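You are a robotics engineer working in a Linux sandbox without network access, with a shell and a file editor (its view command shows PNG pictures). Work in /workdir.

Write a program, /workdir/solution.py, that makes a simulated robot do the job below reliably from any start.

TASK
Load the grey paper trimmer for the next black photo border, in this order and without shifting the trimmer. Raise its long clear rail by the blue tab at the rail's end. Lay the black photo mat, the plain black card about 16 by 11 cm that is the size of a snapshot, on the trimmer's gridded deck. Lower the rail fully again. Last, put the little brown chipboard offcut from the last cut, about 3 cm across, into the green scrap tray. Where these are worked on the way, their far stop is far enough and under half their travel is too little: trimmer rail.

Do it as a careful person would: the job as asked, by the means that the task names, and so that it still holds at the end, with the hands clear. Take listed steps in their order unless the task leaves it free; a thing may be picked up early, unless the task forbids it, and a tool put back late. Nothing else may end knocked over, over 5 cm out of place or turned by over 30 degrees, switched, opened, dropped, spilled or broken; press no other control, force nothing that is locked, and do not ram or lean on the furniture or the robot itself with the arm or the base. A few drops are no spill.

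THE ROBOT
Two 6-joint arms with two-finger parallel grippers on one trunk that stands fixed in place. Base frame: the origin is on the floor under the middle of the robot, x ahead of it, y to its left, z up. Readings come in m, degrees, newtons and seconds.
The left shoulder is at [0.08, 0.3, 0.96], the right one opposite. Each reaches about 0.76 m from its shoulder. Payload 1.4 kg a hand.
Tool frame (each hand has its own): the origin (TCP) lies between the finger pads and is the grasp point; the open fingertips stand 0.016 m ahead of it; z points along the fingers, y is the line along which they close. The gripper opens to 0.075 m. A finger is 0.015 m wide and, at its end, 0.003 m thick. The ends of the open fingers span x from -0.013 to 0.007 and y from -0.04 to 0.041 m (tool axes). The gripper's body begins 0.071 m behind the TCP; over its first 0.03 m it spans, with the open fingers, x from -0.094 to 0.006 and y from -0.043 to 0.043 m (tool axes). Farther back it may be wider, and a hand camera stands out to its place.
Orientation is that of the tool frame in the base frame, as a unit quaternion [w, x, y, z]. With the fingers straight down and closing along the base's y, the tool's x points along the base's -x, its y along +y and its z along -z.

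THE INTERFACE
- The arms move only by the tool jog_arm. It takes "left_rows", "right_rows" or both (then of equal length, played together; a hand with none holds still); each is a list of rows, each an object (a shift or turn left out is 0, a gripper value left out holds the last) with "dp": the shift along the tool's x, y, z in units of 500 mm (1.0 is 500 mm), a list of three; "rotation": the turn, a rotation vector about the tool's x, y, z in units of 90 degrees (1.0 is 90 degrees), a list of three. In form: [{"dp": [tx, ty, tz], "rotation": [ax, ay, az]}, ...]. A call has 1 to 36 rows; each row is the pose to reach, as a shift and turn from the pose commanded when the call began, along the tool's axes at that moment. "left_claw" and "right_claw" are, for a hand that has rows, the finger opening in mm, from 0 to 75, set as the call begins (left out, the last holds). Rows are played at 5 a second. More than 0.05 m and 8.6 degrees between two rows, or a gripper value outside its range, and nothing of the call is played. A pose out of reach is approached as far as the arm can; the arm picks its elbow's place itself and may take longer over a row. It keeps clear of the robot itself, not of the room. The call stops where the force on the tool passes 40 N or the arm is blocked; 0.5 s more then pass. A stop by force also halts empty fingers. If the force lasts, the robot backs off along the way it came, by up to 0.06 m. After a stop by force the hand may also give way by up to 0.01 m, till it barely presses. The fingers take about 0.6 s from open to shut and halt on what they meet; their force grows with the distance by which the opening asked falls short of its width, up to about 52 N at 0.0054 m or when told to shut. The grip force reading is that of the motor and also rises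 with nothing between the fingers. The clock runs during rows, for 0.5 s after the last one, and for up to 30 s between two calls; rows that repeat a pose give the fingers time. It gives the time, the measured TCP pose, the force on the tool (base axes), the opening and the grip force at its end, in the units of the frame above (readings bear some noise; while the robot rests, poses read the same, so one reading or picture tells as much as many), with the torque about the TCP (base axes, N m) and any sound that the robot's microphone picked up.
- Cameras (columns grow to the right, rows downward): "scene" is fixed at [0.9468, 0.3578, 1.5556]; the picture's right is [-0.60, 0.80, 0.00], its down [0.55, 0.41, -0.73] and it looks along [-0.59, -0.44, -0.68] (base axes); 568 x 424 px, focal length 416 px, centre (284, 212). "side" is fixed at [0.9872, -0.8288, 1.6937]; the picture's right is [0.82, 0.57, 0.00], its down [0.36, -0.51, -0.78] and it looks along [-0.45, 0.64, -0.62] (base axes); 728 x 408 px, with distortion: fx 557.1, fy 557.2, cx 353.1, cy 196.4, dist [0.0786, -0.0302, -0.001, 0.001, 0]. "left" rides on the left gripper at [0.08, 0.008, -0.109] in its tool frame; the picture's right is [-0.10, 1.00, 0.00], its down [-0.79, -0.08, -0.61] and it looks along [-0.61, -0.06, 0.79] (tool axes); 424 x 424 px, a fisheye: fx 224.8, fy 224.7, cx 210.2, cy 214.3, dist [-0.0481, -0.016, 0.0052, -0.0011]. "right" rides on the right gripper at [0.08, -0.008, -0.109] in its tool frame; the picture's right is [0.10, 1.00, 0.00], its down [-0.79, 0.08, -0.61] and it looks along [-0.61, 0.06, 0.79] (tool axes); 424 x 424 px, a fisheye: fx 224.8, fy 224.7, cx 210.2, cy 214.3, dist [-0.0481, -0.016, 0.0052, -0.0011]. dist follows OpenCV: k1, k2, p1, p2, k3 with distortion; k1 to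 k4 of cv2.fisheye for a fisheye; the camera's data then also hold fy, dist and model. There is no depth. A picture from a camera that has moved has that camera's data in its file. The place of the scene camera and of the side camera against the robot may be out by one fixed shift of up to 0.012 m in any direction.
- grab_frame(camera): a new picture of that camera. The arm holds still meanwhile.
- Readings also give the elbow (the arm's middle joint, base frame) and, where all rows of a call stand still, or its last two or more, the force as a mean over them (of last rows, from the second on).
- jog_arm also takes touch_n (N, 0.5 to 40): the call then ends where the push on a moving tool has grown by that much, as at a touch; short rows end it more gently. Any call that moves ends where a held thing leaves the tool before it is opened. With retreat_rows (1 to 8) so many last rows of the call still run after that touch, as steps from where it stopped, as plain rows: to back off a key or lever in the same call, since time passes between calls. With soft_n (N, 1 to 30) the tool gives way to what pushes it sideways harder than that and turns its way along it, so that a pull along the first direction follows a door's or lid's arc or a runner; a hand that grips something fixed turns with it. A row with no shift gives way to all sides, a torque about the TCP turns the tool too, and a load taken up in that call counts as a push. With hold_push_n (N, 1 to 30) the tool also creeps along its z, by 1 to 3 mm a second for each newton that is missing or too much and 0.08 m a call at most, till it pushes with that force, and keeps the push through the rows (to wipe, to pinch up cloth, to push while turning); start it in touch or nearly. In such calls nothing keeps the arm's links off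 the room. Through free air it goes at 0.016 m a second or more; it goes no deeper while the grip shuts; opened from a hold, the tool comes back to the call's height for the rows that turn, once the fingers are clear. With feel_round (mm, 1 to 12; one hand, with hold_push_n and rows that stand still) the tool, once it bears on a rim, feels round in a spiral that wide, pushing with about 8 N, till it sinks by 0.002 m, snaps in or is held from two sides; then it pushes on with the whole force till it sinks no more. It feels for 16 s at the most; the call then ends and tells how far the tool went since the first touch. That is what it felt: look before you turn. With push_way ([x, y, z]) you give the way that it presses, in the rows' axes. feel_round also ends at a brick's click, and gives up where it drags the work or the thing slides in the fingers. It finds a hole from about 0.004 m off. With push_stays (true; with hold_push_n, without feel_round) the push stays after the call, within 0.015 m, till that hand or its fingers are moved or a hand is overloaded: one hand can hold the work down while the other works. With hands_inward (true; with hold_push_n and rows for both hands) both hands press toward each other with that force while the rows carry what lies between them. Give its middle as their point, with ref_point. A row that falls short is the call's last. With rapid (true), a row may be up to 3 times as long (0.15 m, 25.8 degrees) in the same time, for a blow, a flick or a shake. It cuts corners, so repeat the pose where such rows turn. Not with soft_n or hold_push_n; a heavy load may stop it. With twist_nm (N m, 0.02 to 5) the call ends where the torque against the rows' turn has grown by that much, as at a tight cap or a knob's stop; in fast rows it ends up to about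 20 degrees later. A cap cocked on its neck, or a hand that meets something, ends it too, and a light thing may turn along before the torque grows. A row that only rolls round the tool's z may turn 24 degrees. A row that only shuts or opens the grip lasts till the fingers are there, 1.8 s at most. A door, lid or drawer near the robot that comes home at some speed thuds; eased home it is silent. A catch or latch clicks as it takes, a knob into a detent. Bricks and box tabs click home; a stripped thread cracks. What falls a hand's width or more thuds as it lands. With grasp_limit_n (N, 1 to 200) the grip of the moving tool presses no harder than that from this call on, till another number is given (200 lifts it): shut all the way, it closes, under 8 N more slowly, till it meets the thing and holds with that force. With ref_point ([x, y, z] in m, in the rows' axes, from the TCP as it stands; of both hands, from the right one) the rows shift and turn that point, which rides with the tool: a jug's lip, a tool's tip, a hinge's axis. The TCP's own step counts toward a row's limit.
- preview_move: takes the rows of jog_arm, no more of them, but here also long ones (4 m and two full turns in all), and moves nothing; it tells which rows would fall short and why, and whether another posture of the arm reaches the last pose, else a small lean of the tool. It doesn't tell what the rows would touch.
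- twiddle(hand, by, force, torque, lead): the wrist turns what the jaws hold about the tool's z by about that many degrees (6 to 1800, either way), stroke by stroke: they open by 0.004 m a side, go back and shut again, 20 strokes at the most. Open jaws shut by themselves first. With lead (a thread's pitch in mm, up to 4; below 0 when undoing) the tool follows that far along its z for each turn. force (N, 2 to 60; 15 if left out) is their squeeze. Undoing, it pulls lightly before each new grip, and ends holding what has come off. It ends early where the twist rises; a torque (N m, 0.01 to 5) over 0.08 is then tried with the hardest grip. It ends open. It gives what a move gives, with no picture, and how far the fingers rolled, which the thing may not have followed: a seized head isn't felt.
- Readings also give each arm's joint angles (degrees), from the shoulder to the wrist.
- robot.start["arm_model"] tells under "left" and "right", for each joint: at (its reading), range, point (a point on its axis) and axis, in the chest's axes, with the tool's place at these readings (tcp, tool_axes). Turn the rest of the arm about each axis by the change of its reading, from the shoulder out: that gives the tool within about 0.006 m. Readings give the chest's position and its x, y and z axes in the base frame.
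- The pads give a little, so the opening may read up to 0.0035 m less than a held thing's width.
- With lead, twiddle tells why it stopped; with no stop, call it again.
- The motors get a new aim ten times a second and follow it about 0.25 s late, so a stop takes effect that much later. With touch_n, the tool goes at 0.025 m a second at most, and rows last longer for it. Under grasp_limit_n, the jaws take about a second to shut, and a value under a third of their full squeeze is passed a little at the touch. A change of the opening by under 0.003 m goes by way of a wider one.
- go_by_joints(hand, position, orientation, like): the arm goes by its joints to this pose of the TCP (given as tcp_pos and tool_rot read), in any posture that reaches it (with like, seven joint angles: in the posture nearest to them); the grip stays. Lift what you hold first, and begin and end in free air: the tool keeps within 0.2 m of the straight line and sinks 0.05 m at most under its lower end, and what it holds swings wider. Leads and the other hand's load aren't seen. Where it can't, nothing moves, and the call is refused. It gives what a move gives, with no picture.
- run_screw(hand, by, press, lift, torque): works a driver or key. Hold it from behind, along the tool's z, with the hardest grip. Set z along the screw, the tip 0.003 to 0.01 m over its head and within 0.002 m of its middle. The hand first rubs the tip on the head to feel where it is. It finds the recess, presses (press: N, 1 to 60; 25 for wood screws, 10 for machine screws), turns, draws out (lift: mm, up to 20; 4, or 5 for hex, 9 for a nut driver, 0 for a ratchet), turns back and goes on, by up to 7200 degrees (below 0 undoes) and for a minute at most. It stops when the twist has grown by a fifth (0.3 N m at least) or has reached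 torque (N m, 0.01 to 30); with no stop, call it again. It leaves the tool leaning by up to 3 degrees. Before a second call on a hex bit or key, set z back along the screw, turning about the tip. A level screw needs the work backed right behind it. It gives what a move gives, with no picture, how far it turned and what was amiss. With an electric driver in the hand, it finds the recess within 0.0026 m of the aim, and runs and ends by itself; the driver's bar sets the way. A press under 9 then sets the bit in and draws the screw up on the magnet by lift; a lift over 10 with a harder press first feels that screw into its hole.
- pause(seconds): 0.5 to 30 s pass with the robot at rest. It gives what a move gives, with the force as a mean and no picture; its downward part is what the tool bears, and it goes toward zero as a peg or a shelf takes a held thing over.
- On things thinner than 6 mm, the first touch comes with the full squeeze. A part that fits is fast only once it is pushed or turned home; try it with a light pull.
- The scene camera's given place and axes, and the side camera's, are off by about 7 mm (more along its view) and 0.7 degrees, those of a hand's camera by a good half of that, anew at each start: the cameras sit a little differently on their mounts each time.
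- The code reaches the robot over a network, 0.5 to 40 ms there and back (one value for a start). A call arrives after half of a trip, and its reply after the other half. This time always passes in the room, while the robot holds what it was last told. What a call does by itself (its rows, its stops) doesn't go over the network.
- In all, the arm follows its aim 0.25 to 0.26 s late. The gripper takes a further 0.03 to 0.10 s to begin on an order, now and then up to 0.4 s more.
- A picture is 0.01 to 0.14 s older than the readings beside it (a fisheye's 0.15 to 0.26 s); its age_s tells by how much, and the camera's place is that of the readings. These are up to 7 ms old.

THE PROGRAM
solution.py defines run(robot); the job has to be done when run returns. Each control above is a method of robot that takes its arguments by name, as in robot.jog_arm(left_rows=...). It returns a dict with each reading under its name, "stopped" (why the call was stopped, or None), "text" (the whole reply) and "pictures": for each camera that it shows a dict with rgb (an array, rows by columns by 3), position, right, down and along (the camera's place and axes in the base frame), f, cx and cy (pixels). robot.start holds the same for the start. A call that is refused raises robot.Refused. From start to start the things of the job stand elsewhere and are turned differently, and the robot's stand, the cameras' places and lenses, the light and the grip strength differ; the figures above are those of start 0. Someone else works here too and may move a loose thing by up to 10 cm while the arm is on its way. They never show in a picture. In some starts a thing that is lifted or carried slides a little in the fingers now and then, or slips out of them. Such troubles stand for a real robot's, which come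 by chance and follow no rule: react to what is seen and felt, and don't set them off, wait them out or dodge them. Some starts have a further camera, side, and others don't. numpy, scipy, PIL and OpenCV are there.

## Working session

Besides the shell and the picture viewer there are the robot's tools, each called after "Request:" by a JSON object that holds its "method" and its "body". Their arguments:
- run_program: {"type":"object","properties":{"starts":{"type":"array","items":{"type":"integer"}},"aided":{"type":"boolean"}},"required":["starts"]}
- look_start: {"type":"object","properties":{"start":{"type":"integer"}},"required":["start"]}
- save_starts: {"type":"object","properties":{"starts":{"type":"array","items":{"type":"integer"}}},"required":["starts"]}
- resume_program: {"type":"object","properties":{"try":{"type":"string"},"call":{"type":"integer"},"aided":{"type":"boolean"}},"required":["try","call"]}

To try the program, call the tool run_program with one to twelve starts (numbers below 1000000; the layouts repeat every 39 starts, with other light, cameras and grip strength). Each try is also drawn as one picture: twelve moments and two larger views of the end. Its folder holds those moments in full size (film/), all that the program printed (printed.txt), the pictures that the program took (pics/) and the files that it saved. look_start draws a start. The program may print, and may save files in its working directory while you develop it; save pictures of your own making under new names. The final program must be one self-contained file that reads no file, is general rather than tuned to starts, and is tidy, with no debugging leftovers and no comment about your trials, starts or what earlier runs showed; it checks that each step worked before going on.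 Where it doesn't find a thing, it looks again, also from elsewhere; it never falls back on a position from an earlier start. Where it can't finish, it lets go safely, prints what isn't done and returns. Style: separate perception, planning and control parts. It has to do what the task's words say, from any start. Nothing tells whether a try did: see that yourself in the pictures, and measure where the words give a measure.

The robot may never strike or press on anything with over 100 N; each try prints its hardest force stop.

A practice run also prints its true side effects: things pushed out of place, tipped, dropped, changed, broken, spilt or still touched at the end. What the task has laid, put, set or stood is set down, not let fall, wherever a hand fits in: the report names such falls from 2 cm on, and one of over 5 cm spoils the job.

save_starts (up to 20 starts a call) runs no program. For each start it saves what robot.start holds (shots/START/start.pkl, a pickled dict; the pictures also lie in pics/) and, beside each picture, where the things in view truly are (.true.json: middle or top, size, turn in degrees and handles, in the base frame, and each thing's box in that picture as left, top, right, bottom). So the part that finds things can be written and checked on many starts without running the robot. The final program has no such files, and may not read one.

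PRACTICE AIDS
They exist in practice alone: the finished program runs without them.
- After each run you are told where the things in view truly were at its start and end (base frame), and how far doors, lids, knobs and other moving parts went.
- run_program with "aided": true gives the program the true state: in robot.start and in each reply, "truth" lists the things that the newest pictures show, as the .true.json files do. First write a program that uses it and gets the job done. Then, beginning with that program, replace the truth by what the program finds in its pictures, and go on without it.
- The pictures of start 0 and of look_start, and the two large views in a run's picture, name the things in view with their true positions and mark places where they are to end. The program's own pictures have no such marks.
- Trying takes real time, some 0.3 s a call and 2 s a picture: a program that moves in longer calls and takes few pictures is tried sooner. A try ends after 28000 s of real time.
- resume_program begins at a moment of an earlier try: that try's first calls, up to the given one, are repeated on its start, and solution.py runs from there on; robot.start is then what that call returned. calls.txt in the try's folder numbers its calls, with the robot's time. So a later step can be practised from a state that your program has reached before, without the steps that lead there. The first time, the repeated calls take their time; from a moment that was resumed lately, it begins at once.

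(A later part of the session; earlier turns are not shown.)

Request:
{"method": "run_program", "body": {"starts": [230,357,396,404,416,426,438,444], "aided": true}}

```text
start 230: the program ran to its end; ended at 332 s after 121 calls; force stops 0; side effects: none; picture: runs/049_start230/film.png
truly, at the start (base frame, m): trimmer rail middle [0.631, -0.037, 0.774], turned to -0.0 degrees (shut 0.0, open 100.0); black photo mat middle [0.453, 0.198, 0.762], its own corners [[0.358, 0.219, 0.76], [0.467, 0.102, 0.76], [0.547, 0.177, 0.76], [0.438, 0.294, 0.76]], 100% lying open; trimmer deck top [0.599, 0.009, 0.771], turned -45.0 degrees; chipboard offcut middle [0.577, 0.242, 0.761], turned -124.0 degrees; green scrap tray middle [0.598, 0.363, 0.775], turned -40.0 degrees; beach snapshot middle [0.318, 0.361, 0.762], its own corners [[0.227, 0.372, 0.76], [0.342, 0.272, 0.76], [0.409, 0.349, 0.76], [0.294, 0.449, 0.761]], 100% lying open; hills snapshot middle [0.463, 0.463, 0.762], its own corners [[0.375, 0.485, 0.76], [0.476, 0.373, 0.76], [0.552, 0.441, 0.76], [0.45, 0.554, 0.76]], 100% lying open; swing-out ruler middle [0.532, 0.098, 0.768], turned to 0.0 degrees (shut 0.0, open 90.0); rubber brayer middle [0.424, 0.601, 0.772], turned -42.0 degrees; journal card middle [0.548, 0.598, 0.761], its own corners [[0.486, 0.585, 0.76], [0.542, 0.534, 0.76], [0.61, 0.61, 0.76], [0.554, 0.661, 0.76]], 100% lying open; paper trimmer middle [0.598, 0.015, 0.77], turned -45.0 degrees; fern card middle [0.756, 0.331, 0.763], its own corners [[0.706, 0.291, 0.76], [0.779, 0.272, 0.763], [0.805, 0.37, 0.762], [0.732, 0.39, 0.76]], 100% lying open; rubber roller middle [0.474, 0.658, 0.776], turned to -0.1 degrees (shut 0.0, open 360.0); narrow black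 mat middle [0.633, 0.583, 0.761], its own corners [[0.551, 0.516, 0.76], [0.572, 0.497, 0.76], [0.715, 0.65, 0.76], [0.694, 0.67, 0.76]], 100% lying open; width stop middle [0.725, 0.117, 0.779], slid to 0.0 (shut 0.0, open 0.09)
truly, at the end (base frame, m): trimmer rail middle [0.631, -0.037, 0.774], turned to 0.1 degrees (shut 0.0, open 100.0); black photo mat middle [0.603, 0.008, 0.772], its own corners [[0.62, 0.104, 0.774], [0.508, -0.011, 0.77], [0.587, -0.088, 0.77], [0.699, 0.027, 0.774]], 100% lying open; trimmer deck top [0.599, 0.009, 0.771], turned -45.0 degrees; chipboard offcut middle [0.593, 0.364, 0.765], turned -113.0 degrees; green scrap tray middle [0.598, 0.363, 0.775], turned -40.0 degrees; rubber brayer middle [0.424, 0.601, 0.772], turned -42.0 degrees; beach snapshot middle [0.318, 0.361, 0.762], its own corners [[0.227, 0.372, 0.76], [0.342, 0.272, 0.76], [0.409, 0.349, 0.76], [0.294, 0.449, 0.761]], 100% lying open; hills snapshot middle [0.463, 0.463, 0.762], its own corners [[0.375, 0.485, 0.76], [0.476, 0.373, 0.76], [0.552, 0.441, 0.76], [0.45, 0.554, 0.76]], 100% lying open; rubber roller middle [0.474, 0.658, 0.776], turned to -0.1 degrees (shut 0.0, open 360.0)
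truly, parts that move: trimmer rail turns from 0 (shut) to 100 (open) degrees: -0 at the start, -0 to 98.1 on the way, 0.1 at the end; swing-out ruler turns from 0 (shut) to 90 (open) degrees: 0 at the start, 0 to 0 on the way, 0 at the end; rubber roller turns from 0 (shut) to 360 (open) degrees: -0.1 at the start, -0.1 to -0.1 on the way, -0.1 at the end; width stop slides from 0 (shut) to 90 (open) mm: 0 at the start, 0 to 0 on the way, 0 at the end

start 357: the program ran to its end; ended at 1220 s after 497 calls; force stops 0; side effects: none; picture: runs/049_start357/film.png
truly, at the start (base frame, m): trimmer rail middle [0.522, 0.37, 0.774], turned to -0.0 degrees (shut 0.0, open 100.0); black photo mat middle [0.23, 0.41, 0.762], its own corners [[0.148, 0.358, 0.76], [0.308, 0.352, 0.76], [0.312, 0.462, 0.76], [0.152, 0.468, 0.76]], 100% lying open; trimmer deck top [0.467, 0.38, 0.771], turned 0.0 degrees; chipboard offcut middle [0.146, 0.483, 0.761], turned 60.0 degrees; green scrap tray middle [0.202, 0.605, 0.775], turned -68.0 degrees; swing-out ruler middle [0.357, 0.395, 0.768], turned to 0.0 degrees (shut 0.0, open 90.0); paper trimmer middle [0.462, 0.384, 0.77], turned 0.0 degrees; width stop middle [0.48, 0.545, 0.779], slid to 0.0 (shut 0.0, open 0.09); beach snapshot middle [0.02, 0.43, 0.762], its own corners [[-0.052, 0.374, 0.76], [0.099, 0.384, 0.76], [0.092, 0.486, 0.76], [-0.059, 0.476, 0.761]], 100% lying open; fern card middle [0.35, 0.718, 0.763], its own corners [[0.343, 0.655, 0.76], [0.409, 0.693, 0.763], [0.358, 0.781, 0.762], [0.292, 0.743, 0.76]], 100% lying open
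truly, at the end (base frame, m): trimmer rail middle [0.522, 0.37, 0.774], turned to 0.1 degrees (shut 0.0, open 100.0); black photo mat middle [0.462, 0.38, 0.772], its own corners [[0.387, 0.319, 0.77], [0.546, 0.332, 0.77], [0.538, 0.442, 0.773], [0.378, 0.429, 0.773]], 100% lying open; trimmer deck top [0.467, 0.38, 0.771], turned 0.0 degrees; chipboard offcut middle [0.133, 0.429, 0.761], turned 60.0 degrees; green scrap tray middle [0.202, 0.605, 0.775], turned -68.0 degrees; swing-out ruler middle [0.357, 0.395, 0.768], turned to 0.0 degrees (shut 0.0, open 90.0); width stop middle [0.48, 0.545, 0.779], slid to 0.0 (shut 0.0, open 0.09); hills snapshot middle [0.05, 0.605, 0.762], its own corners [[-0.028, 0.558, 0.76], [0.123, 0.55, 0.76], [0.128, 0.652, 0.76], [-0.023, 0.66, 0.76]], 100% lying open; fern card middle [0.35, 0.718, 0.763], its own corners [[0.343, 0.655, 0.76], [0.409, 0.693, 0.763], [0.358, 0.781, 0.762], [0.292, 0.743, 0.76]], 100% lying open; beach snapshot middle [0.02, 0.43, 0.762], its own corners [[-0.052, 0.374, 0.76], [0.099, 0.384, 0.76], [0.092, 0.486, 0.76], [-0.059, 0.476, 0.761]], 100% lying open; paper trimmer middle [0.462, 0.384, 0.77], turned 0.0 degrees
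truly, parts that move: trimmer rail turns from 0 (shut) to 100 (open) degrees: -0 at the start, -0 to 99.5 on the way, 0.1 at the end; swing-out ruler turns from 0 (shut) to 90 (open) degrees: 0 at the start, 0 to 0 on the way, 0 at the end; width stop slides from 0 (shut) to 90 (open) mm: 0 at the start, 0 to 0 on the way, 0 at the end; rubber roller turns from 0 (shut) to 360 (open) degrees: -0.1 at the start, -0.1 to -0.1 on the way, -0.1 at the end; embosser lever turns from -9 (shut) to 0 (open) degrees: -9 at the start, -9 to -9 on the way, -9 at the end; top paper chest drawer slides from 0 (shut) to 335 (open) mm: 0 at the start, 0 to 0 on the way, 0 at the end; second paper chest drawer slides from 0 (shut) to 335 (open) mm: -0 at the start, -0 to -0 on the way, -0 at the end
Could not put the offcut into the tray: the offcut was not found.
Not done: put the offcut into the tray

start 396: the program ran to its end; ended at 303 s after 119 calls; force stops 0; side effects: none; picture: runs/049_start396/film.png
truly, at the start (base frame, m): trimmer rail middle [0.522, 0.37, 0.774], turned to -0.0 degrees (shut 0.0, open 100.0); black photo mat middle [0.23, 0.41, 0.762], its own corners [[0.148, 0.358, 0.76], [0.308, 0.352, 0.76], [0.312, 0.462, 0.76], [0.152, 0.468, 0.76]], 100% lying open; trimmer deck top [0.467, 0.38, 0.771], turned 0.0 degrees; chipboard offcut middle [0.146, 0.483, 0.761], turned 60.0 degrees; green scrap tray middle [0.202, 0.605, 0.775], turned -68.0 degrees; swing-out ruler middle [0.357, 0.395, 0.768], turned to 0.0 degrees (shut 0.0, open 90.0); paper trimmer middle [0.462, 0.384, 0.77], turned 0.0 degrees; width stop middle [0.48, 0.545, 0.779], slid to 0.0 (shut 0.0, open 0.09); beach snapshot middle [0.02, 0.43, 0.762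], its own corners [[-0.052, 0.374, 0.76], [0.099, 0.384, 0.76], [0.092, 0.486, 0.76], [-0.059, 0.476, 0.761]], 100% lying open; fern card middle [0.35, 0.718, 0.763], its own corners [[0.343, 0.655, 0.76], [0.409, 0.693, 0.763], [0.358, 0.781, 0.762], [0.292, 0.743, 0.76]], 100% lying open
truly, at the end (base frame, m): trimmer rail middle [0.522, 0.37, 0.774], turned to 0.1 degrees (shut 0.0, open 100.0); black photo mat middle [0.469, 0.38, 0.772], its own corners [[0.395, 0.317, 0.77], [0.554, 0.333, 0.77], [0.544, 0.442, 0.773], [0.385, 0.427, 0.773]], 100% lying open; trimmer deck top [0.467, 0.38, 0.771], turned 0.0 degrees; chipboard offcut middle [0.2, 0.606, 0.765], turned 61.0 degrees; green scrap tray middle [0.202, 0.605, 0.775], turned -68.0 degrees; swing-out ruler middle [0.357, 0.395, 0.768], turned to 0.0 degrees (shut 0.0, open 90.0); width stop middle [0.48, 0.545, 0.779], slid to 0.0 (shut 0.0, open 0.09); hills snapshot middle [0.05, 0.605, 0.762], its own corners [[-0.028, 0.558, 0.76], [0.123, 0.55, 0.76], [0.128, 0.652, 0.76], [-0.023, 0.66, 0.76]], 100% lying open; fern card middle [0.35, 0.718, 0.763], its own corners [[0.343, 0.655, 0.76], [0.409, 0.693, 0.763], [0.358, 0.781, 0.762], [0.292, 0.743, 0.76]], 100% lying open; beach snapshot middle [0.02, 0.43, 0.762], its own corners [[-0.052, 0.374, 0.76], [0.099, 0.384, 0.76], [0.092, 0.486, 0.76], [-0.059, 0.476, 0.761]], 100% lying open; paper trimmer middle [0.463, 0.384, 0.77], turned 0.0 degrees
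truly, parts that move: trimmer rail turns from 0 (shut) to 100 (open) degrees: -0 at the start, -0 to 99.3 on the way, 0.1 at the end; swing-out ruler turns from 0 (shut) to 90 (open) degrees: 0 at the start, 0 to 0 on the way, 0 at the end; width stop slides from 0 (shut) to 90 (open) mm: 0 at the start, 0 to 0 on the way, 0 at the end; rubber roller turns from 0 (shut) to 360 (open) degrees: -0.1 at the start, -0.1 to -0.1 on the way, -0.1 at the end

start 404: the program ran to its end; ended at 306 s after 118 calls; force stops 0; side effects: none; picture: runs/049_start404/film.png
truly, at the start (base frame, m): trimmer rail middle [0.595, -0.072, 0.774], turned to -0.0 degrees (shut 0.0, open 100.0); black photo mat middle [0.417, 0.163, 0.762], its own corners [[0.323, 0.183, 0.76], [0.432, 0.067, 0.76], [0.512, 0.142, 0.76], [0.403, 0.258, 0.76]], 100% lying open; trimmer deck top [0.563, -0.026, 0.771], turned -45.0 degrees; chipboard offcut middle [0.549, 0.239, 0.761], turned 163.0 degrees; green scrap tray middle [0.581, 0.353, 0.775], turned 104.0 degrees; beach snapshot middle [0.283, 0.325, 0.762], its own corners [[0.192, 0.337, 0.76], [0.307, 0.237, 0.76], [0.374, 0.314, 0.76], [0.259, 0.414, 0.761]], 100% lying open; hills snapshot middle [0.428, 0.428, 0.762], its own corners [[0.339, 0.45, 0.76], [0.441, 0.337, 0.76], [0.516, 0.405, 0.76], [0.415, 0.518, 0.76]], 100% lying open; rubber brayer middle [0.388, 0.566, 0.772], turned -42.0 degrees; swing-out ruler middle [0.496, 0.062, 0.768], turned to 0.0 degrees (shut 0.0, open 90.0); journal card middle [0.513, 0.562, 0.761], its own corners [[0.45, 0.55, 0.76], [0.506, 0.499, 0.76], [0.575, 0.575, 0.76], [0.519, 0.625, 0.76]], 100% lying open; narrow black mat middle [0.597, 0.548, 0.761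], its own corners [[0.515, 0.481, 0.76], [0.536, 0.461, 0.76], [0.68, 0.615, 0.76], [0.659, 0.635, 0.76]], 100% lying open; rubber roller middle [0.438, 0.622, 0.776], turned to -0.1 degrees (shut 0.0, open 360.0); fern card middle [0.72, 0.296, 0.763], its own corners [[0.671, 0.256, 0.76], [0.744, 0.236, 0.763], [0.77, 0.335, 0.762], [0.697, 0.355, 0.76]], 100% lying open; paper trimmer middle [0.563, -0.02, 0.77], turned -45.0 degrees; width stop middle [0.689, 0.081, 0.779], slid to 0.0 (shut 0.0, open 0.09); black compass die-cut middle [0.827, 0.308, 0.763], turned -48.0 degrees
truly, at the end (base frame, m): trimmer rail middle [0.596, -0.073, 0.774], turned to 0.1 degrees (shut 0.0, open 100.0); black photo mat middle [0.565, -0.027, 0.772], its own corners [[0.578, 0.069, 0.773], [0.47, -0.049, 0.769], [0.551, -0.123, 0.77], [0.659, -0.005, 0.774]], 100% lying open; trimmer deck top [0.564, -0.026, 0.771], turned -45.0 degrees; chipboard offcut middle [0.582, 0.352, 0.765], turned 175.0 degrees; green scrap tray middle [0.581, 0.353, 0.775], turned 104.0 degrees; rubber brayer middle [0.388, 0.566, 0.772], turned -42.0 degrees; rubber roller middle [0.438, 0.622, 0.776], turned to -0.1 degrees (shut 0.0, open 360.0); beach snapshot middle [0.283, 0.325, 0.762], its own corners [[0.192, 0.337, 0.76], [0.307, 0.237, 0.76], [0.374, 0.314, 0.76], [0.259, 0.414, 0.761]], 100% lying open; hills snapshot middle [0.428, 0.428, 0.762], its own corners [[0.339, 0.45, 0.76], [0.441, 0.337, 0.76], [0.516, 0.405, 0.76], [0.415, 0.518, 0.76]], 100% lying open; journal card middle [0.513, 0.562, 0.761], its own corners [[0.45, 0.55, 0.76], [0.506, 0.499, 0.76], [0.575, 0.575, 0.76], [0.519, 0.625, 0.76]], 100% lying open
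truly, parts that move: trimmer rail turns from 0 (shut) to 100 (open) degrees: -0 at the start, -0 to 99.1 on the way, 0.1 at the end; swing-out ruler turns from 0 (shut) to 90 (open) degrees: 0 at the start, 0 to 0 on the way, 0 at the end; rubber roller turns from 0 (shut) to 360 (open) degrees: -0.1 at the start, -0.1 to -0.1 on the way, -0.1 at the end; width stop slides from 0 (shut) to 90 (open) mm: 0 at the start, 0 to 0 on the way, 0 at the end

start 416: the program ran to its end; ended at 315 s after 119 calls; force stops 0; side effects: none; picture: runs/049_start416/film.png
truly, at the start (base frame, m): trimmer rail middle [0.631, -0.037, 0.774], turned to -0.0 degrees (shut 0.0, open 100.0); black photo mat middle [0.453, 0.198, 0.762], its own corners [[0.358, 0.219, 0.76], [0.467, 0.102, 0.76], [0.547, 0.177, 0.76], [0.438, 0.294, 0.76]], 100% lying open; trimmer deck top [0.599, 0.009, 0.771], turned -45.0 degrees; chipboard offcut middle [0.437, 0.348, 0.761], turned 144.0 degrees; green scrap tray middle [0.652, 0.395, 0.775], turned -145.0 degrees; beach snapshot middle [0.318, 0.361, 0.762], its own corners [[0.227, 0.372, 0.76], [0.342, 0.272, 0.76], [0.409, 0.349, 0.76], [0.294, 0.449, 0.761]], 100% lying open; hills snapshot middle [0.463, 0.463, 0.762], its own corners [[0.375, 0.485, 0.76], [0.476, 0.373, 0.76], [0.552, 0.441, 0.76], [0.45, 0.554, 0.76]], 100% lying open; swing-out ruler middle [0.532, 0.098, 0.768], turned to 0.0 degrees (shut 0.0, open 90.0); rubber brayer middle [0.424, 0.601, 0.772], turned -42.0 degrees; journal card middle [0.548, 0.598, 0.761], its own corners [[0.486, 0.585, 0.76], [0.542, 0.534, 0.76], [0.61, 0.61, 0.76], [0.554, 0.661, 0.76]], 100% lying open; paper trimmer middle [0.598, 0.015, 0.77], turned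 -45.0 degrees; fern card middle [0.756, 0.331, 0.763], its own corners [[0.706, 0.291, 0.76], [0.779, 0.272, 0.763], [0.805, 0.37, 0.762], [0.732, 0.39, 0.76]], 100% lying open; rubber roller middle [0.474, 0.658, 0.776], turned to -0.1 degrees (shut 0.0, open 360.0); narrow black mat middle [0.633, 0.583, 0.761], its own corners [[0.551, 0.516, 0.76], [0.572, 0.497, 0.76], [0.715, 0.65, 0.76], [0.694, 0.67, 0.76]], 100% lying open; width stop middle [0.725, 0.117, 0.779], slid to 0.0 (shut 0.0, open 0.09); black feather die-cut middle [0.828, 0.334, 0.763], turned -25.0 degrees
truly, at the end (base frame, m): trimmer rail middle [0.631, -0.037, 0.774], turned to 0.2 degrees (shut 0.0, open 100.0); black photo mat middle [0.602, 0.01, 0.772], its own corners [[0.614, 0.106, 0.774], [0.507, -0.012, 0.77], [0.589, -0.086, 0.77], [0.696, 0.033, 0.774]], 100% lying open; trimmer deck top [0.599, 0.009, 0.771], turned -45.0 degrees; chipboard offcut middle [0.647, 0.391, 0.765], turned 144.0 degrees; green scrap tray middle [0.652, 0.393, 0.775], turned -145.0 degrees; rubber brayer middle [0.424, 0.601, 0.772], turned -42.0 degrees; beach snapshot middle [0.318, 0.361, 0.762], its own corners [[0.227, 0.372, 0.76], [0.342, 0.272, 0.76], [0.409, 0.349, 0.76], [0.294, 0.449, 0.761]], 100% lying open; hills snapshot middle [0.463, 0.463, 0.762], its own corners [[0.375, 0.485, 0.76], [0.476, 0.373, 0.76], [0.552, 0.441, 0.76], [0.45, 0.554, 0.76]], 100% lying open; rubber roller middle [0.474, 0.658, 0.776], turned to -0.1 degrees (shut 0.0, open 360.0)
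truly, parts that move: trimmer rail turns from 0 (shut) to 100 (open) degrees: -0 at the start, -0 to 98.5 on the way, 0.2 at the end; swing-out ruler turns from 0 (shut) to 90 (open) degrees: 0 at the start, 0 to 0 on the way, 0 at the end; rubber roller turns from 0 (shut) to 360 (open) degrees: -0.1 at the start, -0.1 to -0.1 on the way, -0.1 at the end; width stop slides from 0 (shut) to 90 (open) mm: 0 at the start, 0 to 0 on the way, 0 at the end

start 426: the program ran to its end; ended at 324 s after 120 calls; force stops 0; side effects: none; picture: runs/049_start426/film.png
truly, at the start (base frame, m): trimmer rail middle [0.631, -0.037, 0.774], turned to -0.0 degrees (shut 0.0, open 100.0); black photo mat middle [0.453, 0.198, 0.762], its own corners [[0.358, 0.219, 0.76], [0.467, 0.102, 0.76], [0.547, 0.177, 0.76], [0.438, 0.294, 0.76]], 100% lying open; trimmer deck top [0.599, 0.009, 0.771], turned -45.0 degrees; chipboard offcut middle [0.47, 0.335, 0.761], turned 127.0 degrees; green scrap tray middle [0.607, 0.39, 0.775], turned 56.0 degrees; beach snapshot middle [0.318, 0.361, 0.762], its own corners [[0.227, 0.372, 0.76], [0.342, 0.272, 0.76], [0.409, 0.349, 0.76], [0.294, 0.449, 0.761]], 100% lying open; hills snapshot middle [0.463, 0.463, 0.762], its own corners [[0.375, 0.485, 0.76], [0.476, 0.373, 0.76], [0.552, 0.441, 0.76], [0.45, 0.554, 0.76]], 100% lying open; swing-out ruler middle [0.532, 0.098, 0.768], turned to 0.0 degrees (shut 0.0, open 90.0); rubber brayer middle [0.424, 0.601, 0.772], turned -42.0 degrees; journal card middle [0.548, 0.598, 0.761], its own corners [[0.486, 0.585, 0.76], [0.542, 0.534, 0.76], [0.61, 0.61, 0.76], [0.554, 0.661, 0.76]], 100% lying open; paper trimmer middle [0.598, 0.015, 0.77], turned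 -45.0 degrees; fern card middle [0.756, 0.331, 0.763], its own corners [[0.706, 0.291, 0.76], [0.779, 0.272, 0.763], [0.805, 0.37, 0.762], [0.732, 0.39, 0.76]], 100% lying open; rubber roller middle [0.474, 0.658, 0.776], turned to -0.1 degrees (shut 0.0, open 360.0); width stop middle [0.725, 0.117, 0.779], slid to 0.0 (shut 0.0, open 0.09); narrow black mat middle [0.633, 0.583, 0.761], its own corners [[0.551, 0.516, 0.76], [0.572, 0.497, 0.76], [0.715, 0.65, 0.76], [0.694, 0.67, 0.76]], 100% lying open; black feather die-cut middle [0.828, 0.334, 0.763], turned -25.0 degrees
truly, at the end (base frame, m): trimmer rail middle [0.631, -0.037, 0.774], turned to 0.1 degrees (shut 0.0, open 100.0); black photo mat middle [0.603, 0.007, 0.772], its own corners [[0.621, 0.102, 0.774], [0.508, -0.011, 0.77], [0.586, -0.089, 0.77], [0.699, 0.024, 0.774]], 100% lying open; trimmer deck top [0.599, 0.009, 0.771], turned -45.0 degrees; chipboard offcut middle [0.603, 0.393, 0.765], turned 130.0 degrees; green scrap tray middle [0.607, 0.39, 0.775], turned 56.0 degrees; rubber brayer middle [0.424, 0.601, 0.772], turned -42.0 degrees; beach snapshot middle [0.318, 0.361, 0.762], its own corners [[0.227, 0.372, 0.76], [0.342, 0.272, 0.76], [0.409, 0.349, 0.76], [0.294, 0.449, 0.761]], 100% lying open; hills snapshot middle [0.463, 0.463, 0.762], its own corners [[0.375, 0.485, 0.76], [0.476, 0.373, 0.76], [0.552, 0.441, 0.76], [0.45, 0.554, 0.76]], 100% lying open; rubber roller middle [0.474, 0.658, 0.776], turned to -0.1 degrees (shut 0.0, open 360.0)
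truly, parts that move: trimmer rail turns from 0 (shut) to 100 (open) degrees: -0 at the start, -0 to 99.3 on the way, 0.1 at the end; swing-out ruler turns from 0 (shut) to 90 (open) degrees: 0 at the start, 0 to 0 on the way, 0 at the end; rubber roller turns from 0 (shut) to 360 (open) degrees: -0.1 at the start, -0.1 to -0.1 on the way, -0.1 at the end; width stop slides from 0 (shut) to 90 (open) mm: 0 at the start, 0 to 0 on the way, 0 at the end

start 438: the program ran to its end; ended at 336 s after 123 calls; force stops 0; side effects: none; picture: runs/049_start438/film.png
truly, at the start (base frame, m): trimmer rail middle [0.631, -0.037, 0.774], turned to -0.0 degrees (shut 0.0, open 100.0); black photo mat middle [0.453, 0.198, 0.762], its own corners [[0.358, 0.219, 0.76], [0.467, 0.102, 0.76], [0.547, 0.177, 0.76], [0.438, 0.294, 0.76]], 100% lying open; trimmer deck top [0.599, 0.009, 0.771], turned -45.0 degrees; chipboard offcut middle [0.616, 0.253, 0.761], turned 113.0 degrees; green scrap tray middle [0.566, 0.345, 0.775], turned 36.0 degrees; beach snapshot middle [0.318, 0.361, 0.762], its own corners [[0.227, 0.372, 0.76], [0.342, 0.272, 0.76], [0.409, 0.349, 0.76], [0.294, 0.449, 0.761]], 100% lying open; hills snapshot middle [0.463, 0.463, 0.762], its own corners [[0.375, 0.485, 0.76], [0.476, 0.373, 0.76], [0.552, 0.441, 0.76], [0.45, 0.554, 0.76]], 100% lying open; swing-out ruler middle [0.532, 0.098, 0.768], turned to 0.0 degrees (shut 0.0, open 90.0); rubber brayer middle [0.424, 0.601, 0.772], turned -42.0 degrees; journal card middle [0.548, 0.598, 0.761], its own corners [[0.486, 0.585, 0.76], [0.542, 0.534, 0.76], [0.61, 0.61, 0.76], [0.554, 0.661, 0.76]], 100% lying open; paper trimmer middle [0.598, 0.015, 0.77], turned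 -45.0 degrees; fern card middle [0.756, 0.331, 0.763], its own corners [[0.706, 0.291, 0.76], [0.779, 0.272, 0.763], [0.805, 0.37, 0.762], [0.732, 0.39, 0.76]], 100% lying open; rubber roller middle [0.474, 0.658, 0.776], turned to -0.1 degrees (shut 0.0, open 360.0); narrow black mat middle [0.633, 0.583, 0.761], its own corners [[0.551, 0.516, 0.76], [0.572, 0.497, 0.76], [0.715, 0.65, 0.76], [0.694, 0.67, 0.76]], 100% lying open; width stop middle [0.725, 0.117, 0.779], slid to 0.0 (shut 0.0, open 0.09); black feather die-cut middle [0.828, 0.334, 0.763], turned -25.0 degrees
truly, at the end (base frame, m): trimmer rail middle [0.631, -0.037, 0.774], turned to 0.2 degrees (shut 0.0, open 100.0); black photo mat middle [0.603, 0.011, 0.772], its own corners [[0.616, 0.107, 0.774], [0.508, -0.011, 0.77], [0.589, -0.085, 0.77], [0.698, 0.033, 0.774]], 100% lying open; trimmer deck top [0.599, 0.009, 0.771], turned -45.0 degrees; chipboard offcut middle [0.569, 0.349, 0.765], turned 122.0 degrees; green scrap tray middle [0.566, 0.345, 0.775], turned 36.0 degrees; rubber brayer middle [0.424, 0.601, 0.772], turned -42.0 degrees; beach snapshot middle [0.318, 0.361, 0.762], its own corners [[0.227, 0.372, 0.76], [0.342, 0.272, 0.76], [0.409, 0.349, 0.76], [0.294, 0.449, 0.761]], 100% lying open; hills snapshot middle [0.463, 0.463, 0.762], its own corners [[0.375, 0.485, 0.76], [0.476, 0.373, 0.76], [0.552, 0.441, 0.76], [0.45, 0.554, 0.76]], 100% lying open; rubber roller middle [0.474, 0.658, 0.776], turned to -0.1 degrees (shut 0.0, open 360.0)
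truly, parts that move: trimmer rail turns from 0 (shut) to 100 (open) degrees: -0 at the start, -0 to 99.8 on the way, 0.2 at the end; swing-out ruler turns from 0 (shut) to 90 (open) degrees: 0 at the start, 0 to 0 on the way, 0 at the end; rubber roller turns from 0 (shut) to 360 (open) degrees: -0.1 at the start, -0.1 to -0.1 on the way, -0.1 at the end; width stop slides from 0 (shut) to 90 (open) mm: 0 at the start, 0 to 0 on the way, 0 at the end; embosser lever turns from -9 (shut) to 0 (open) degrees: -9 at the start, -9 to -9 on the way, -9 at the end

start 444: the program ran to its end; ended at 396 s after 125 calls; force stops 0; side effects: none; picture: runs/049_start444/film.png
truly, at the start (base frame, m): trimmer rail middle [0.472, 0.42, 0.774], turned to -0.0 degrees (shut 0.0, open 100.0); black photo mat middle [0.18, 0.46, 0.762], its own corners [[0.098, 0.408, 0.76], [0.258, 0.402, 0.76], [0.262, 0.512, 0.76], [0.102, 0.518, 0.76]], 100% lying open; trimmer deck top [0.417, 0.43, 0.771], turned 0.0 degrees; chipboard offcut middle [0.034, 0.555, 0.761], turned -35.0 degrees; green scrap tray middle [0.182, 0.654, 0.775], turned 174.0 degrees; fern card middle [0.3, 0.768, 0.763], its own corners [[0.293, 0.705, 0.76], [0.359, 0.743, 0.763], [0.308, 0.831, 0.762], [0.242, 0.793, 0.76]], 100% lying open; hills snapshot middle [0.0, 0.655, 0.762], its own corners [[-0.078, 0.608, 0.76], [0.073, 0.6, 0.76], [0.078, 0.702, 0.76], [-0.073, 0.71, 0.76]], 100% lying open; swing-out ruler middle [0.307, 0.445, 0.768], turned to 0.0 degrees (shut 0.0, open 90.0); width stop middle [0.43, 0.595, 0.779], slid to 0.0 (shut 0.0, open 0.09); beach snapshot middle [-0.03, 0.48, 0.762], its own corners [[-0.102, 0.424, 0.76], [0.049, 0.434, 0.76],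 [0.042, 0.536, 0.76], [-0.109, 0.526, 0.761]], 100% lying open; narrow black mat middle [0.035, 0.86, 0.761], its own corners [[0.024, 0.755, 0.76], [0.053, 0.756, 0.76], [0.046, 0.965, 0.76], [0.017, 0.964, 0.76]], 100% lying open; black compass die-cut middle [0.367, 0.852, 0.763], turned -3.0 degrees; journal card middle [-0.035, 0.81, 0.761], its own corners [[-0.071, 0.757, 0.76], [0.005, 0.761, 0.76], [0.0, 0.863, 0.76], [-0.076, 0.859, 0.76]], 100% lying open; black wheel die-cut middle [0.354, 0.885, 0.763], turned 0.0 degrees; paper trimmer middle [0.412, 0.434, 0.77], turned 0.0 degrees; black arrow die-cut middle [0.341, 0.906, 0.763], turned 50.0 degrees
truly, at the end (base frame, m): trimmer rail middle [0.486, 0.403, 0.773], turned to 0.1 degrees (shut 0.0, open 100.0); black photo mat middle [0.424, 0.366, 0.77], its own corners [[0.495, 0.432, 0.771], [0.336, 0.409, 0.771], [0.353, 0.3, 0.768], [0.511, 0.323, 0.769]], 100% lying open; trimmer deck top [0.434, 0.424, 0.771], turned -12.0 degrees; chipboard offcut middle [0.177, 0.657, 0.765], turned -60.0 degrees; green scrap tray middle [0.182, 0.654, 0.775], turned 175.0 degrees; swing-out ruler middle [0.33, 0.461, 0.768], turned to 0.0 degrees (shut 0.0, open 90.0); paper trimmer middle [0.43, 0.429, 0.77], turned -12.0 degrees; width stop middle [0.48, 0.583, 0.778], slid to -0.0 (shut 0.0, open 0.09); fern card middle [0.3, 0.768, 0.763], its own corners [[0.293, 0.705, 0.76], [0.359, 0.743, 0.763], [0.308, 0.831, 0.762], [0.242, 0.793, 0.76]], 100% lying open
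truly, parts that move: trimmer rail turns from 0 (shut) to 100 (open) degrees: -0 at the start, -0 to 100 on the way, 0.1 at the end; swing-out ruler turns from 0 (shut) to 90 (open) degrees: 0 at the start, 0 to 0 on the way, 0 at the end; width stop slides from 0 (shut) to 90 (open) mm: 0 at the start, 0 to 0 on the way, -0 at the end; rubber roller turns from 0 (shut) to 360 (open) degrees: -0.1 at the start, -0.1 to -0.1 on the way, -0.1 at the end
```

```bash
cd /workdir; ls; wc -l src/*; ls runs | tail -12; cat tmp/lg.sh
```

```text
build.sh
dev
pics
runs
shots
solution.py
src
start0
tmp
  204 src/a_geometry.py
  655 src/b_perception.py
  486 src/c_planning.py
  110 src/d_control.py
  422 src/e_job.py
 1877 total
048_start249
048_start281
048_start314
048_start339
049_start230
049_start357
049_start396
049_start404
049_start416
049_start426
049_start438
049_start444
#!/bin/sh
# lg.sh RUNDIR from to
awk -v a=$2 -v b=$3 '{n=substr($0,2,3)+0; if ((n>=a && n<=b) || $0 !~ /^\[/) print}' /workdir/runs/$1/log.txt | sed -e 's/  */ /g' -e "s/'//g" -e 's/\[ /[/g' | cut -c1-${4:-150}
```

```bash
cd /workdir; cat src/e_job.py
```

```text
# ======================================================================================
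# Job
# ======================================================================================

def required(result, complaint):
    if not result:
        raise Setback(complaint)
    return result


class Worker:
    """The robot at the table: its arms, its cameras and what it knows."""

    def __init__(self, robot):
        self.robot, self.world = robot, World(robot.start)
        self.arms = {side: Arm(robot, side, self.world.kinematics[side]) for side in SIDES}
        self.arm, self.idle_arm = self.arms["left"], self.arms["right"]
        self.fixed_cameras = [name for name in robot.start["pictures"] if name not in SIDES]
        self.troubles = (Setback, robot.Refused)
        self.foot = FINGERTIP  # the lowest point of what is held, in the tool frame

    def planner(self):
        return Planner(self.world, self.arm.side, self.idle_arm.state)

    def follow(self, path, speed, **options):
        required(self.arm.follow(path, speed, **options), "a move was cut short")

    def travel(self, q):
        """Go to a posture through free air."""
        path = self.planner().transit(self.arm.aim, q, self.arm.opening)
        self.follow(required(path, "the arm finds no free way"), 0.2)
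        if not self.arm.in_step:
            with contextlib.suppress(self.robot.Refused):
                self.arm.swing_to(q)

    def trace(self, goals, speed=0.06, **options):
        """Move along straight lines through the goals."""
        postures = self.planner().along(goals, self.arm.aim, tolerance=3 * TOLERANCE)
        required(postures, "a move is out of reach")
        self.follow([posture.q for posture in postures], speed, **options)

    def approach(self, start, goal):
        """Move to a goal accurately: stop on the way, and make up for the miss found there.
        Gives the goal as it was amended."""
        halt = start.towards(goal, 0.6)
        self.trace([start, halt], 0.03)
        meant = self.planner().tool(self.arm.aim)
        miss = self.world.tool(self.arm.state)(goal.spot) - meant(goal.spot)
        goal = goal.amended(-0.8 * miss.clip(-0.005, 0.005))
        self.trace([halt, goal], 0.02)
        return goal

    def back_off(self):
        """Set down whatever is held, let go, and draw the hand back into free air."""
        def here(spot):
            tool = self.world.tool(self.arm.state)
            return Goal(tool(spot), tool.R, self.arm.opening, spot, (3, 3, 3), 0.003)

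        def go(goal):
            self.arm.follow([self.planner().solve(goal, self.arm.aim, tether=1).q], 0.04)

        with contextlib.suppress(*self.troubles):
            self.arm.rest()
            if self.arm.holding:
                goal = here(self.foot)
                drop = goal.point[2] - self.world.ground(goal.point)[2] - TRAY_FLOOR
                go(goal.shifted(-max(drop, 0) * UP))
            if self.arm.opening > self.arm.commanded_opening:
                self.arm.grip(self.arm.opening + 0.014)
            goal = here(FINGERTIP)
            go(goal.shifted(-0.04 * goal.R[:, 2]))
            go(here(FINGERTIP).shifted(0.03 * UP))

    def picture(self, camera):
        arm = self.arms.get(camera)
        view = View(camera, self.robot.grab_frame(camera=camera)["pictures"][camera],
                    arm and arm.state)
        self.world.place_camera(view)
        if arm:
            view.hide_own_gripper(self.world.mount(camera))
        for other in self.arms.values():
            if other is not arm:
                hull = arm_hull(self.world, other.side, other.q, other.opening)
                round_fingers = hull.tool([-0.01, 0, -0.03]), 0.055
                view.spheres += [*zip(hull.centres, hull.radii), round_fingers]
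        return view

    def overview(self):
        return [self.picture(camera) for camera in self.fixed_cameras]

    def glance(self):
        """A picture from the hand as it stands, which also refines the estimate."""
        view = self.picture(self.arm.side)
        view.confirmed = self.world.absorb(view, ["trimmer", "mat", "edge", "fingers"])
        return view

    def look_at(self, point, distance=0.25, lean=15 * DEG, roll=0.0):
        """Bring the hand camera to a point. Gives its view in a list, empty if out of reach."""
        planner = self.planner()
        posture = planner.posture(look_goal(planner, point, distance, lean, roll))
        if not posture.feasible or not planner.transit(self.arm.aim, posture.q, self.arm.opening):
            return []
        self.travel(posture.q)
        if not self.arm.holding:
            self.arm.grip(WIDE_OPEN)
        return [self.glance()]

    def viewpoints(self, near):
        """Places to look at, all over the table within reach, beginning near a point. Farther
        out they lie higher, since nothing is known of what stands there."""
        steps = 0.13 * np.array(list(itertools.product(range(-5, 6), range(-5, 6), [0])))
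        points = near + np.array(sorted(steps, key=np.linalg.norm)) @ self.world.pose("trimmer").R.T
        points[:, 2] = self.world.table_z + 0.07 * (np.linalg.norm(points - near, axis=1) > 0.2)
        reach = np.linalg.norm((points - self.arm.kinematics.points[0])[:, :2], axis=1)
        useful = (reach > 0.2) & (reach < 0.65)
        if "edge" in self.world.slots:
            useful &= self.world.pose("edge").local(points)[:, 1] > 0
        return [near, *points[1:][useful[1:]][:14]]


def survey(worker):
    """Find the things, and learn the arm's errors from pictures in varied postures."""
    world = worker.world = World(worker.robot.start)
    first_views = worker.overview()
    for arm in worker.arms.values():
        arm.swing_to(PARKED)
    far_views = worker.overview()
    views = locate_trimmer(worker, first_views + far_views)
    for spot, lean, roll in (([-0.05, -0.1], 30, -60), ([-0.1, 0.05], 5, 60),
                             ([-0.1, 0.1], 40, 0), ([-0.1, 0], 0, 0)):
        views += worker.look_at(world.pose("trimmer")([*spot, 0]), 0.28, lean * DEG, roll * DEG)
    find_mat(world, views + far_views)
    find_tray(world, views + far_views)
    views += locate_mat(worker)
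    required(find_table_edge(world, views + far_views), "the table's edge was not found")
    for view in far_views:
        world.absorb(view, ["trimmer"])
    find_offcut(world, views[-1:], world.pose("mat").p, 0.2)


def locate_trimmer(worker, views):
    """Measure the trimmer from close by, searching for it if need be. Gives the view of it."""
    world, shoulder = worker.world, worker.arm.kinematics.points[0]
    for bearing in np.radians([-30, 0, -60, 30, -30]):
        x, y, _ = guess_trimmer(world, views)
        close = worker.look_at(np.array([x, y, world.table_z + DECK_HEIGHT]), 0.28, 25 * DEG)
        if close and find_trimmer(world, views + close):
            return close
        point = np.r_[shoulder[:2], world.table_z] + 0.5 * heading(bearing)
        views = worker.overview() + worker.look_at(point, 0.3)
    raise Setback("the trimmer was not found")


def locate_mat(worker):
    """Measure the mat from close by, searching for it if need be. Gives the view of it."""
    world = worker.world
    for point in worker.viewpoints(world.pose("mat" if "mat" in world.slots else "trimmer").p):
        for roll in (0, 0, 1, -1):
            views = worker.look_at(point, 0.25, 5 * DEG, roll)
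            if find_mat(world, views) and np.linalg.norm(world.pose("mat").p - point) < 0.05:
                return views
            if not find_mat(world, views + worker.overview()):
                break
            point = world.pose("mat").p
    raise Setback("the mat was not found")


def locate_tray(worker):
    """Measure the tray from close by, searching for it if need be. Gives the views of it."""
    world = worker.world
    for point in worker.viewpoints((world.tray or world.pose("trimmer")).p):
        views = worker.look_at(point, 0.25, 5 * DEG) + worker.overview()
        if find_tray(world, views):
            if np.linalg.norm(world.tray.p - point) > 0.05:
                views += worker.look_at(world.tray.p, 0.25, 5 * DEG)
                find_tray(world, views)
            return views
    raise Setback("the tray was not found")


def inspect_for_offcut(worker, point):
    """Whether the offcut lies near a point. While that is in doubt, look from more sides."""
    views = []
    for roll in (-0.6, 0.6, 1.5, -1.5):
        views += worker.look_at(point, 0.21, 10 * DEG, roll)
        if len(views) > 1 and find_offcut(worker.world, views, point):
            return True
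        if views and offcut_candidates(worker.world, views, point, 0.025)[0][0] < MAYBE_OFFCUT:
            break
    return False


def locate_offcut(worker):
    """Search the table for the offcut, and check each likely place from close by."""
    world, rejected = worker.world, []
    for point in worker.viewpoints((world.offcut or world.tray).p):
        views = worker.look_at(point, 0.23)
        for likeness, pose in offcut_candidates(world, views, point, 0.22, count=2):
            is_new = all(np.linalg.norm(pose.p - spot) > 0.015 for spot in rejected)
            if likeness > (MAYBE_OFFCUT if is_new else SURELY_OFFCUT):
                if inspect_for_offcut(worker, pose.p):
                    return
                rejected.append(pose.p)
    raise Setback("the offcut was not found")


def look_at_tab(worker, angle):
    """Measure the rail from near where its tab would be at this angle. Tells if it was seen."""
    world, trimmer = worker.world, worker.world.pose("trimmer")
    near_tab = swing_goals(trimmer, angle, RAIL_TRAVEL - angle)[0][0]
    worker.travel(worker.planner().posture(near_tab.shifted(-0.02 * trimmer.R[:, 0])).q)
    found = measure_rail(world, [worker.glance(), *worker.overview()])
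    if found is not None:
        world.rail_angle = min(found, RAIL_TRAVEL) if found > 1.5 * DEG else 0.0
    return found is not None


def locate_rail(worker):
    """Measure the trimmer's place and the rail's angle, looking first where the tab should be."""
    world = worker.world
    world.loosen("trimmer", [0.002, 0.002, 0.01, 0, 0.002])
    views = worker.look_at(world.pose("trimmer")([0, -0.05, 0]), 0.27, 25 * DEG)
    if not any("trimmer" in view.confirmed for view in views):
        views += worker.overview()
        unmoved = any(world.absorb(view, ["trimmer"]) for view in views)
        if not unmoved and not find_trimmer(world, views):
            locate_trimmer(worker, views)
    for angle in (world.rail_angle, 0, RAIL_TRAVEL, 0.75 * RAIL_TRAVEL):
        if look_at_tab(worker, angle):
            if abs(world.rail_angle - angle) > 10 * DEG:
                look_at_tab(worker, world.rail_angle)
            return world.rail_angle
    raise Setback("the rail's tab was not found")


def turn_rail(worker, end):
    world, arm, start = worker.world, worker.arm, worker.world.rail_angle
    way_in = swing_goals(world.pose("trimmer"), start, end)[0]
    worker.travel(worker.planner().posture(way_in[0]).q)
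    arm.grip(WIDE_OPEN if start > UPRIGHT else TAB_OPENING)
    worker.trace(way_in[:-1])
    if start < UPRIGHT and "trimmer" not in worker.glance().confirmed:
        unmoved = any(world.absorb(view, ["trimmer"]) for view in worker.overview())
        required(unmoved, "the trimmer has been moved")
    world.rail_angle = None
    try:
        way_in, swing, way_out = plan_swing(worker.planner(), start, end)
        at_tab = worker.approach(*way_in[-2:])
        arm.grip(TAB_OPENING)
        worker.trace([at_tab, *swing], 0.05)
        if end > UPRIGHT:
            arm.grip(2 * TAB_OPENING)
        worker.trace([swing[-1], *way_out], 0.05)
    finally:
        world.rail_angle = end


def check_mat_unmoved(worker):
    view = worker.glance()
    if "mat" not in view.confirmed and mat_has_gone(worker.world, [view, *worker.overview()]):
        raise Setback("the mat has been moved")


def slide_mat(worker, slide, press):
    goals = slide.goals
    worker.travel(slide.q)
    check_mat_unmoved(worker)
    worker.arm.grip(0, 10)
    worker.trace([goals[0].shifted(HOVER), goals[0]], 0.04)
    worker.trace(goals[:1], press=press)
    check_mat_unmoved(worker)
    worker.world.expect_mat(slide.target)
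    worker.trace(goals, 0.04, press=press)
    worker.trace([goals[-1], goals[-1].shifted(HOVER)], 0.15)


def pinch_mat(worker, pinch):
    arm, (above, before, around) = worker.arm, pinch.way_in
    arm.grip(around.opening)
    worker.travel(pinch.q)
    worker.glance()
    worker.trace([above, before], 0.05)
    worker.glance()
    worker.world.loosen("mat", [0.005, 0.005, 0.05])
    amendment = worker.approach(before, around).point - around.point
    arm.grip(pinch.stages[0].opening, 30)
    for stage in pinch.stages[1:]:
        # A move ends early when the wedged mat loses touch with a finger, which does no harm.
        with contextlib.suppress(Setback):
            worker.trace([stage.amended(amendment)], **arm.claw(stage.opening, 30))
    arm.rest()
    required(arm.holding, "the fingers missed the mat")
    required(arm.opening < 0.004, "the fingers caught more than the mat")


def carry_mat(worker, held):
    arm = worker.arm
    worker.foot = far_side(held)
    carry = required(plan_carry(worker.planner(), arm.aim, held), "the deck is out of reach")
    worker.follow(carry.path, 0.06)
    required(arm.holding, "the mat slipped out of the fingers")
    worker.world.expect_mat(carry.target)
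    touching = worker.approach(carry.over, carry.release[0])
    arm.grip(RELEASE_OPENING)
    worker.trace([touching, *carry.release[1:]], 0.05)


def mat_lies_on_deck(worker):
    locate_mat(worker)
    mat = worker.world.pose("trimmer").inverse() @ worker.world.pose("mat")
    return outside(mat(centred_rectangle(MAT_SIZE)), DECK_X, (DECK_Y[0], 0.125)).max() < 0.002


def advance_mat(worker):
    """Do the next thing that brings the mat nearer to its place on the deck."""
    planner = worker.planner()
    if slide := plan_slide_on_deck(planner):
        slide_mat(worker, slide, 1.5)
    elif pinch := plan_pinch(planner, worker.world.pose("mat")):
        pinch_mat(worker, pinch)
        carry_mat(worker, pinch.held)
    else:
        slide = required(plan_slide_to_edge(planner), "the mat cannot be slid to the table's edge")
        slide_mat(worker, slide, 2.5)


def offcut_lies_in_tray(worker):
    return find_offcut_in_tray(worker.world, locate_tray(worker))


def hover_over_offcut(worker):
    """Bring the hand over the offcut until the picture agrees with the plan. Gives the plan."""
    world = worker.world
    for _ in range(3):
        was = world.offcut
        pick = required(plan_pick(worker.planner()), "the offcut is out of reach")
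        worker.travel(pick.q)
        view = worker.glance()
        is_in_view = view.sees(was(centred_rectangle([0.035, 0.035]))[None]).all()
        if is_in_view and not find_offcut(world, [view], was.p, least=MAYBE_OFFCUT):
            break
        if (np.linalg.norm(world.offcut.p - was.p) < 0.005
                and abs(wrapped(world.offcut.yaw - was.yaw, np.pi)) < 12 * DEG):
            return pick
    raise Setback("the offcut has been moved")


def pick_offcut(worker):
    world, arm = worker.world, worker.arm
    locate_offcut(worker)
    pick = hover_over_offcut(worker)
    arm.grip(pick.goal.opening)
    goal = pick.goal._replace(point=world.offcut.p)
    goal = worker.approach(goal.shifted(HOVER), goal)
    worker.trace([goal], press=2.5)
    worker.foot = FINGERTIP
    arm.grip(0, 5)
    required(arm.holding, "the fingers missed the offcut")
    worker.trace([goal, pick.goal.shifted(HOVER)], 0.05)
    required(arm.holding, "the offcut slipped out of the fingers")


def bin_offcut(worker):
    world, arm = worker.world, worker.arm
    pick_offcut(worker)
    for _ in range(3):
        was = world.tray
        drop = plan_drop(worker.planner(), arm.aim)
        here, above, down = required(drop, "the tray is out of reach")
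        worker.trace([here, above])
        if not find_tray(world, [worker.glance(), *worker.overview()]):
            locate_tray(worker)
        elif np.linalg.norm(world.tray.p - was.p) < 0.012:
            worker.trace([above, down], 0.03)
            required(arm.holding, "the offcut slipped out of the fingers")
            arm.grip(arm.opening + 0.01)
            worker.trace([down, above], 0.05)
            return
    raise Setback("the tray has been moved")


Step = namedtuple("Step", "name is_done act tries")

STEPS = (
    Step("find the things", lambda worker: "edge" in worker.world.slots, survey, 3),
    Step("raise the rail", lambda worker: locate_rail(worker) > RAIL_TRAVEL - 10 * DEG,
         lambda worker: turn_rail(worker, RAIL_TRAVEL), 4),
    Step("lay the mat on the deck", mat_lies_on_deck, advance_mat, 12),
    Step("lower the rail", lambda worker: locate_rail(worker) == 0,
         lambda worker: turn_rail(worker, 0.0), 4),
    Step("put the offcut into the tray", offcut_lies_in_tray, bin_offcut, 8),
)


def accomplish(worker, step):
    """Look and act in turn until the pictures show that the step is done."""
    trouble = Setback("it did not succeed")
    for tries_left in range(step.tries, -1, -1):
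        try:
            if step.is_done(worker):
                return
            if tries_left:
                step.act(worker)
        except worker.troubles as error:
            trouble = error
            worker.back_off()
    raise trouble


def run(robot):
    worker = Worker(robot)
    for number, step in enumerate(STEPS):
        try:
            accomplish(worker, step)
        except worker.troubles as error:
            print(f"Could not {step.name}: {error}.")
            print("Not done:", "; ".join(undone.name for undone in STEPS[number:]))
            break
    with contextlib.suppress(*worker.troubles):
        worker.travel(PARKED)
```

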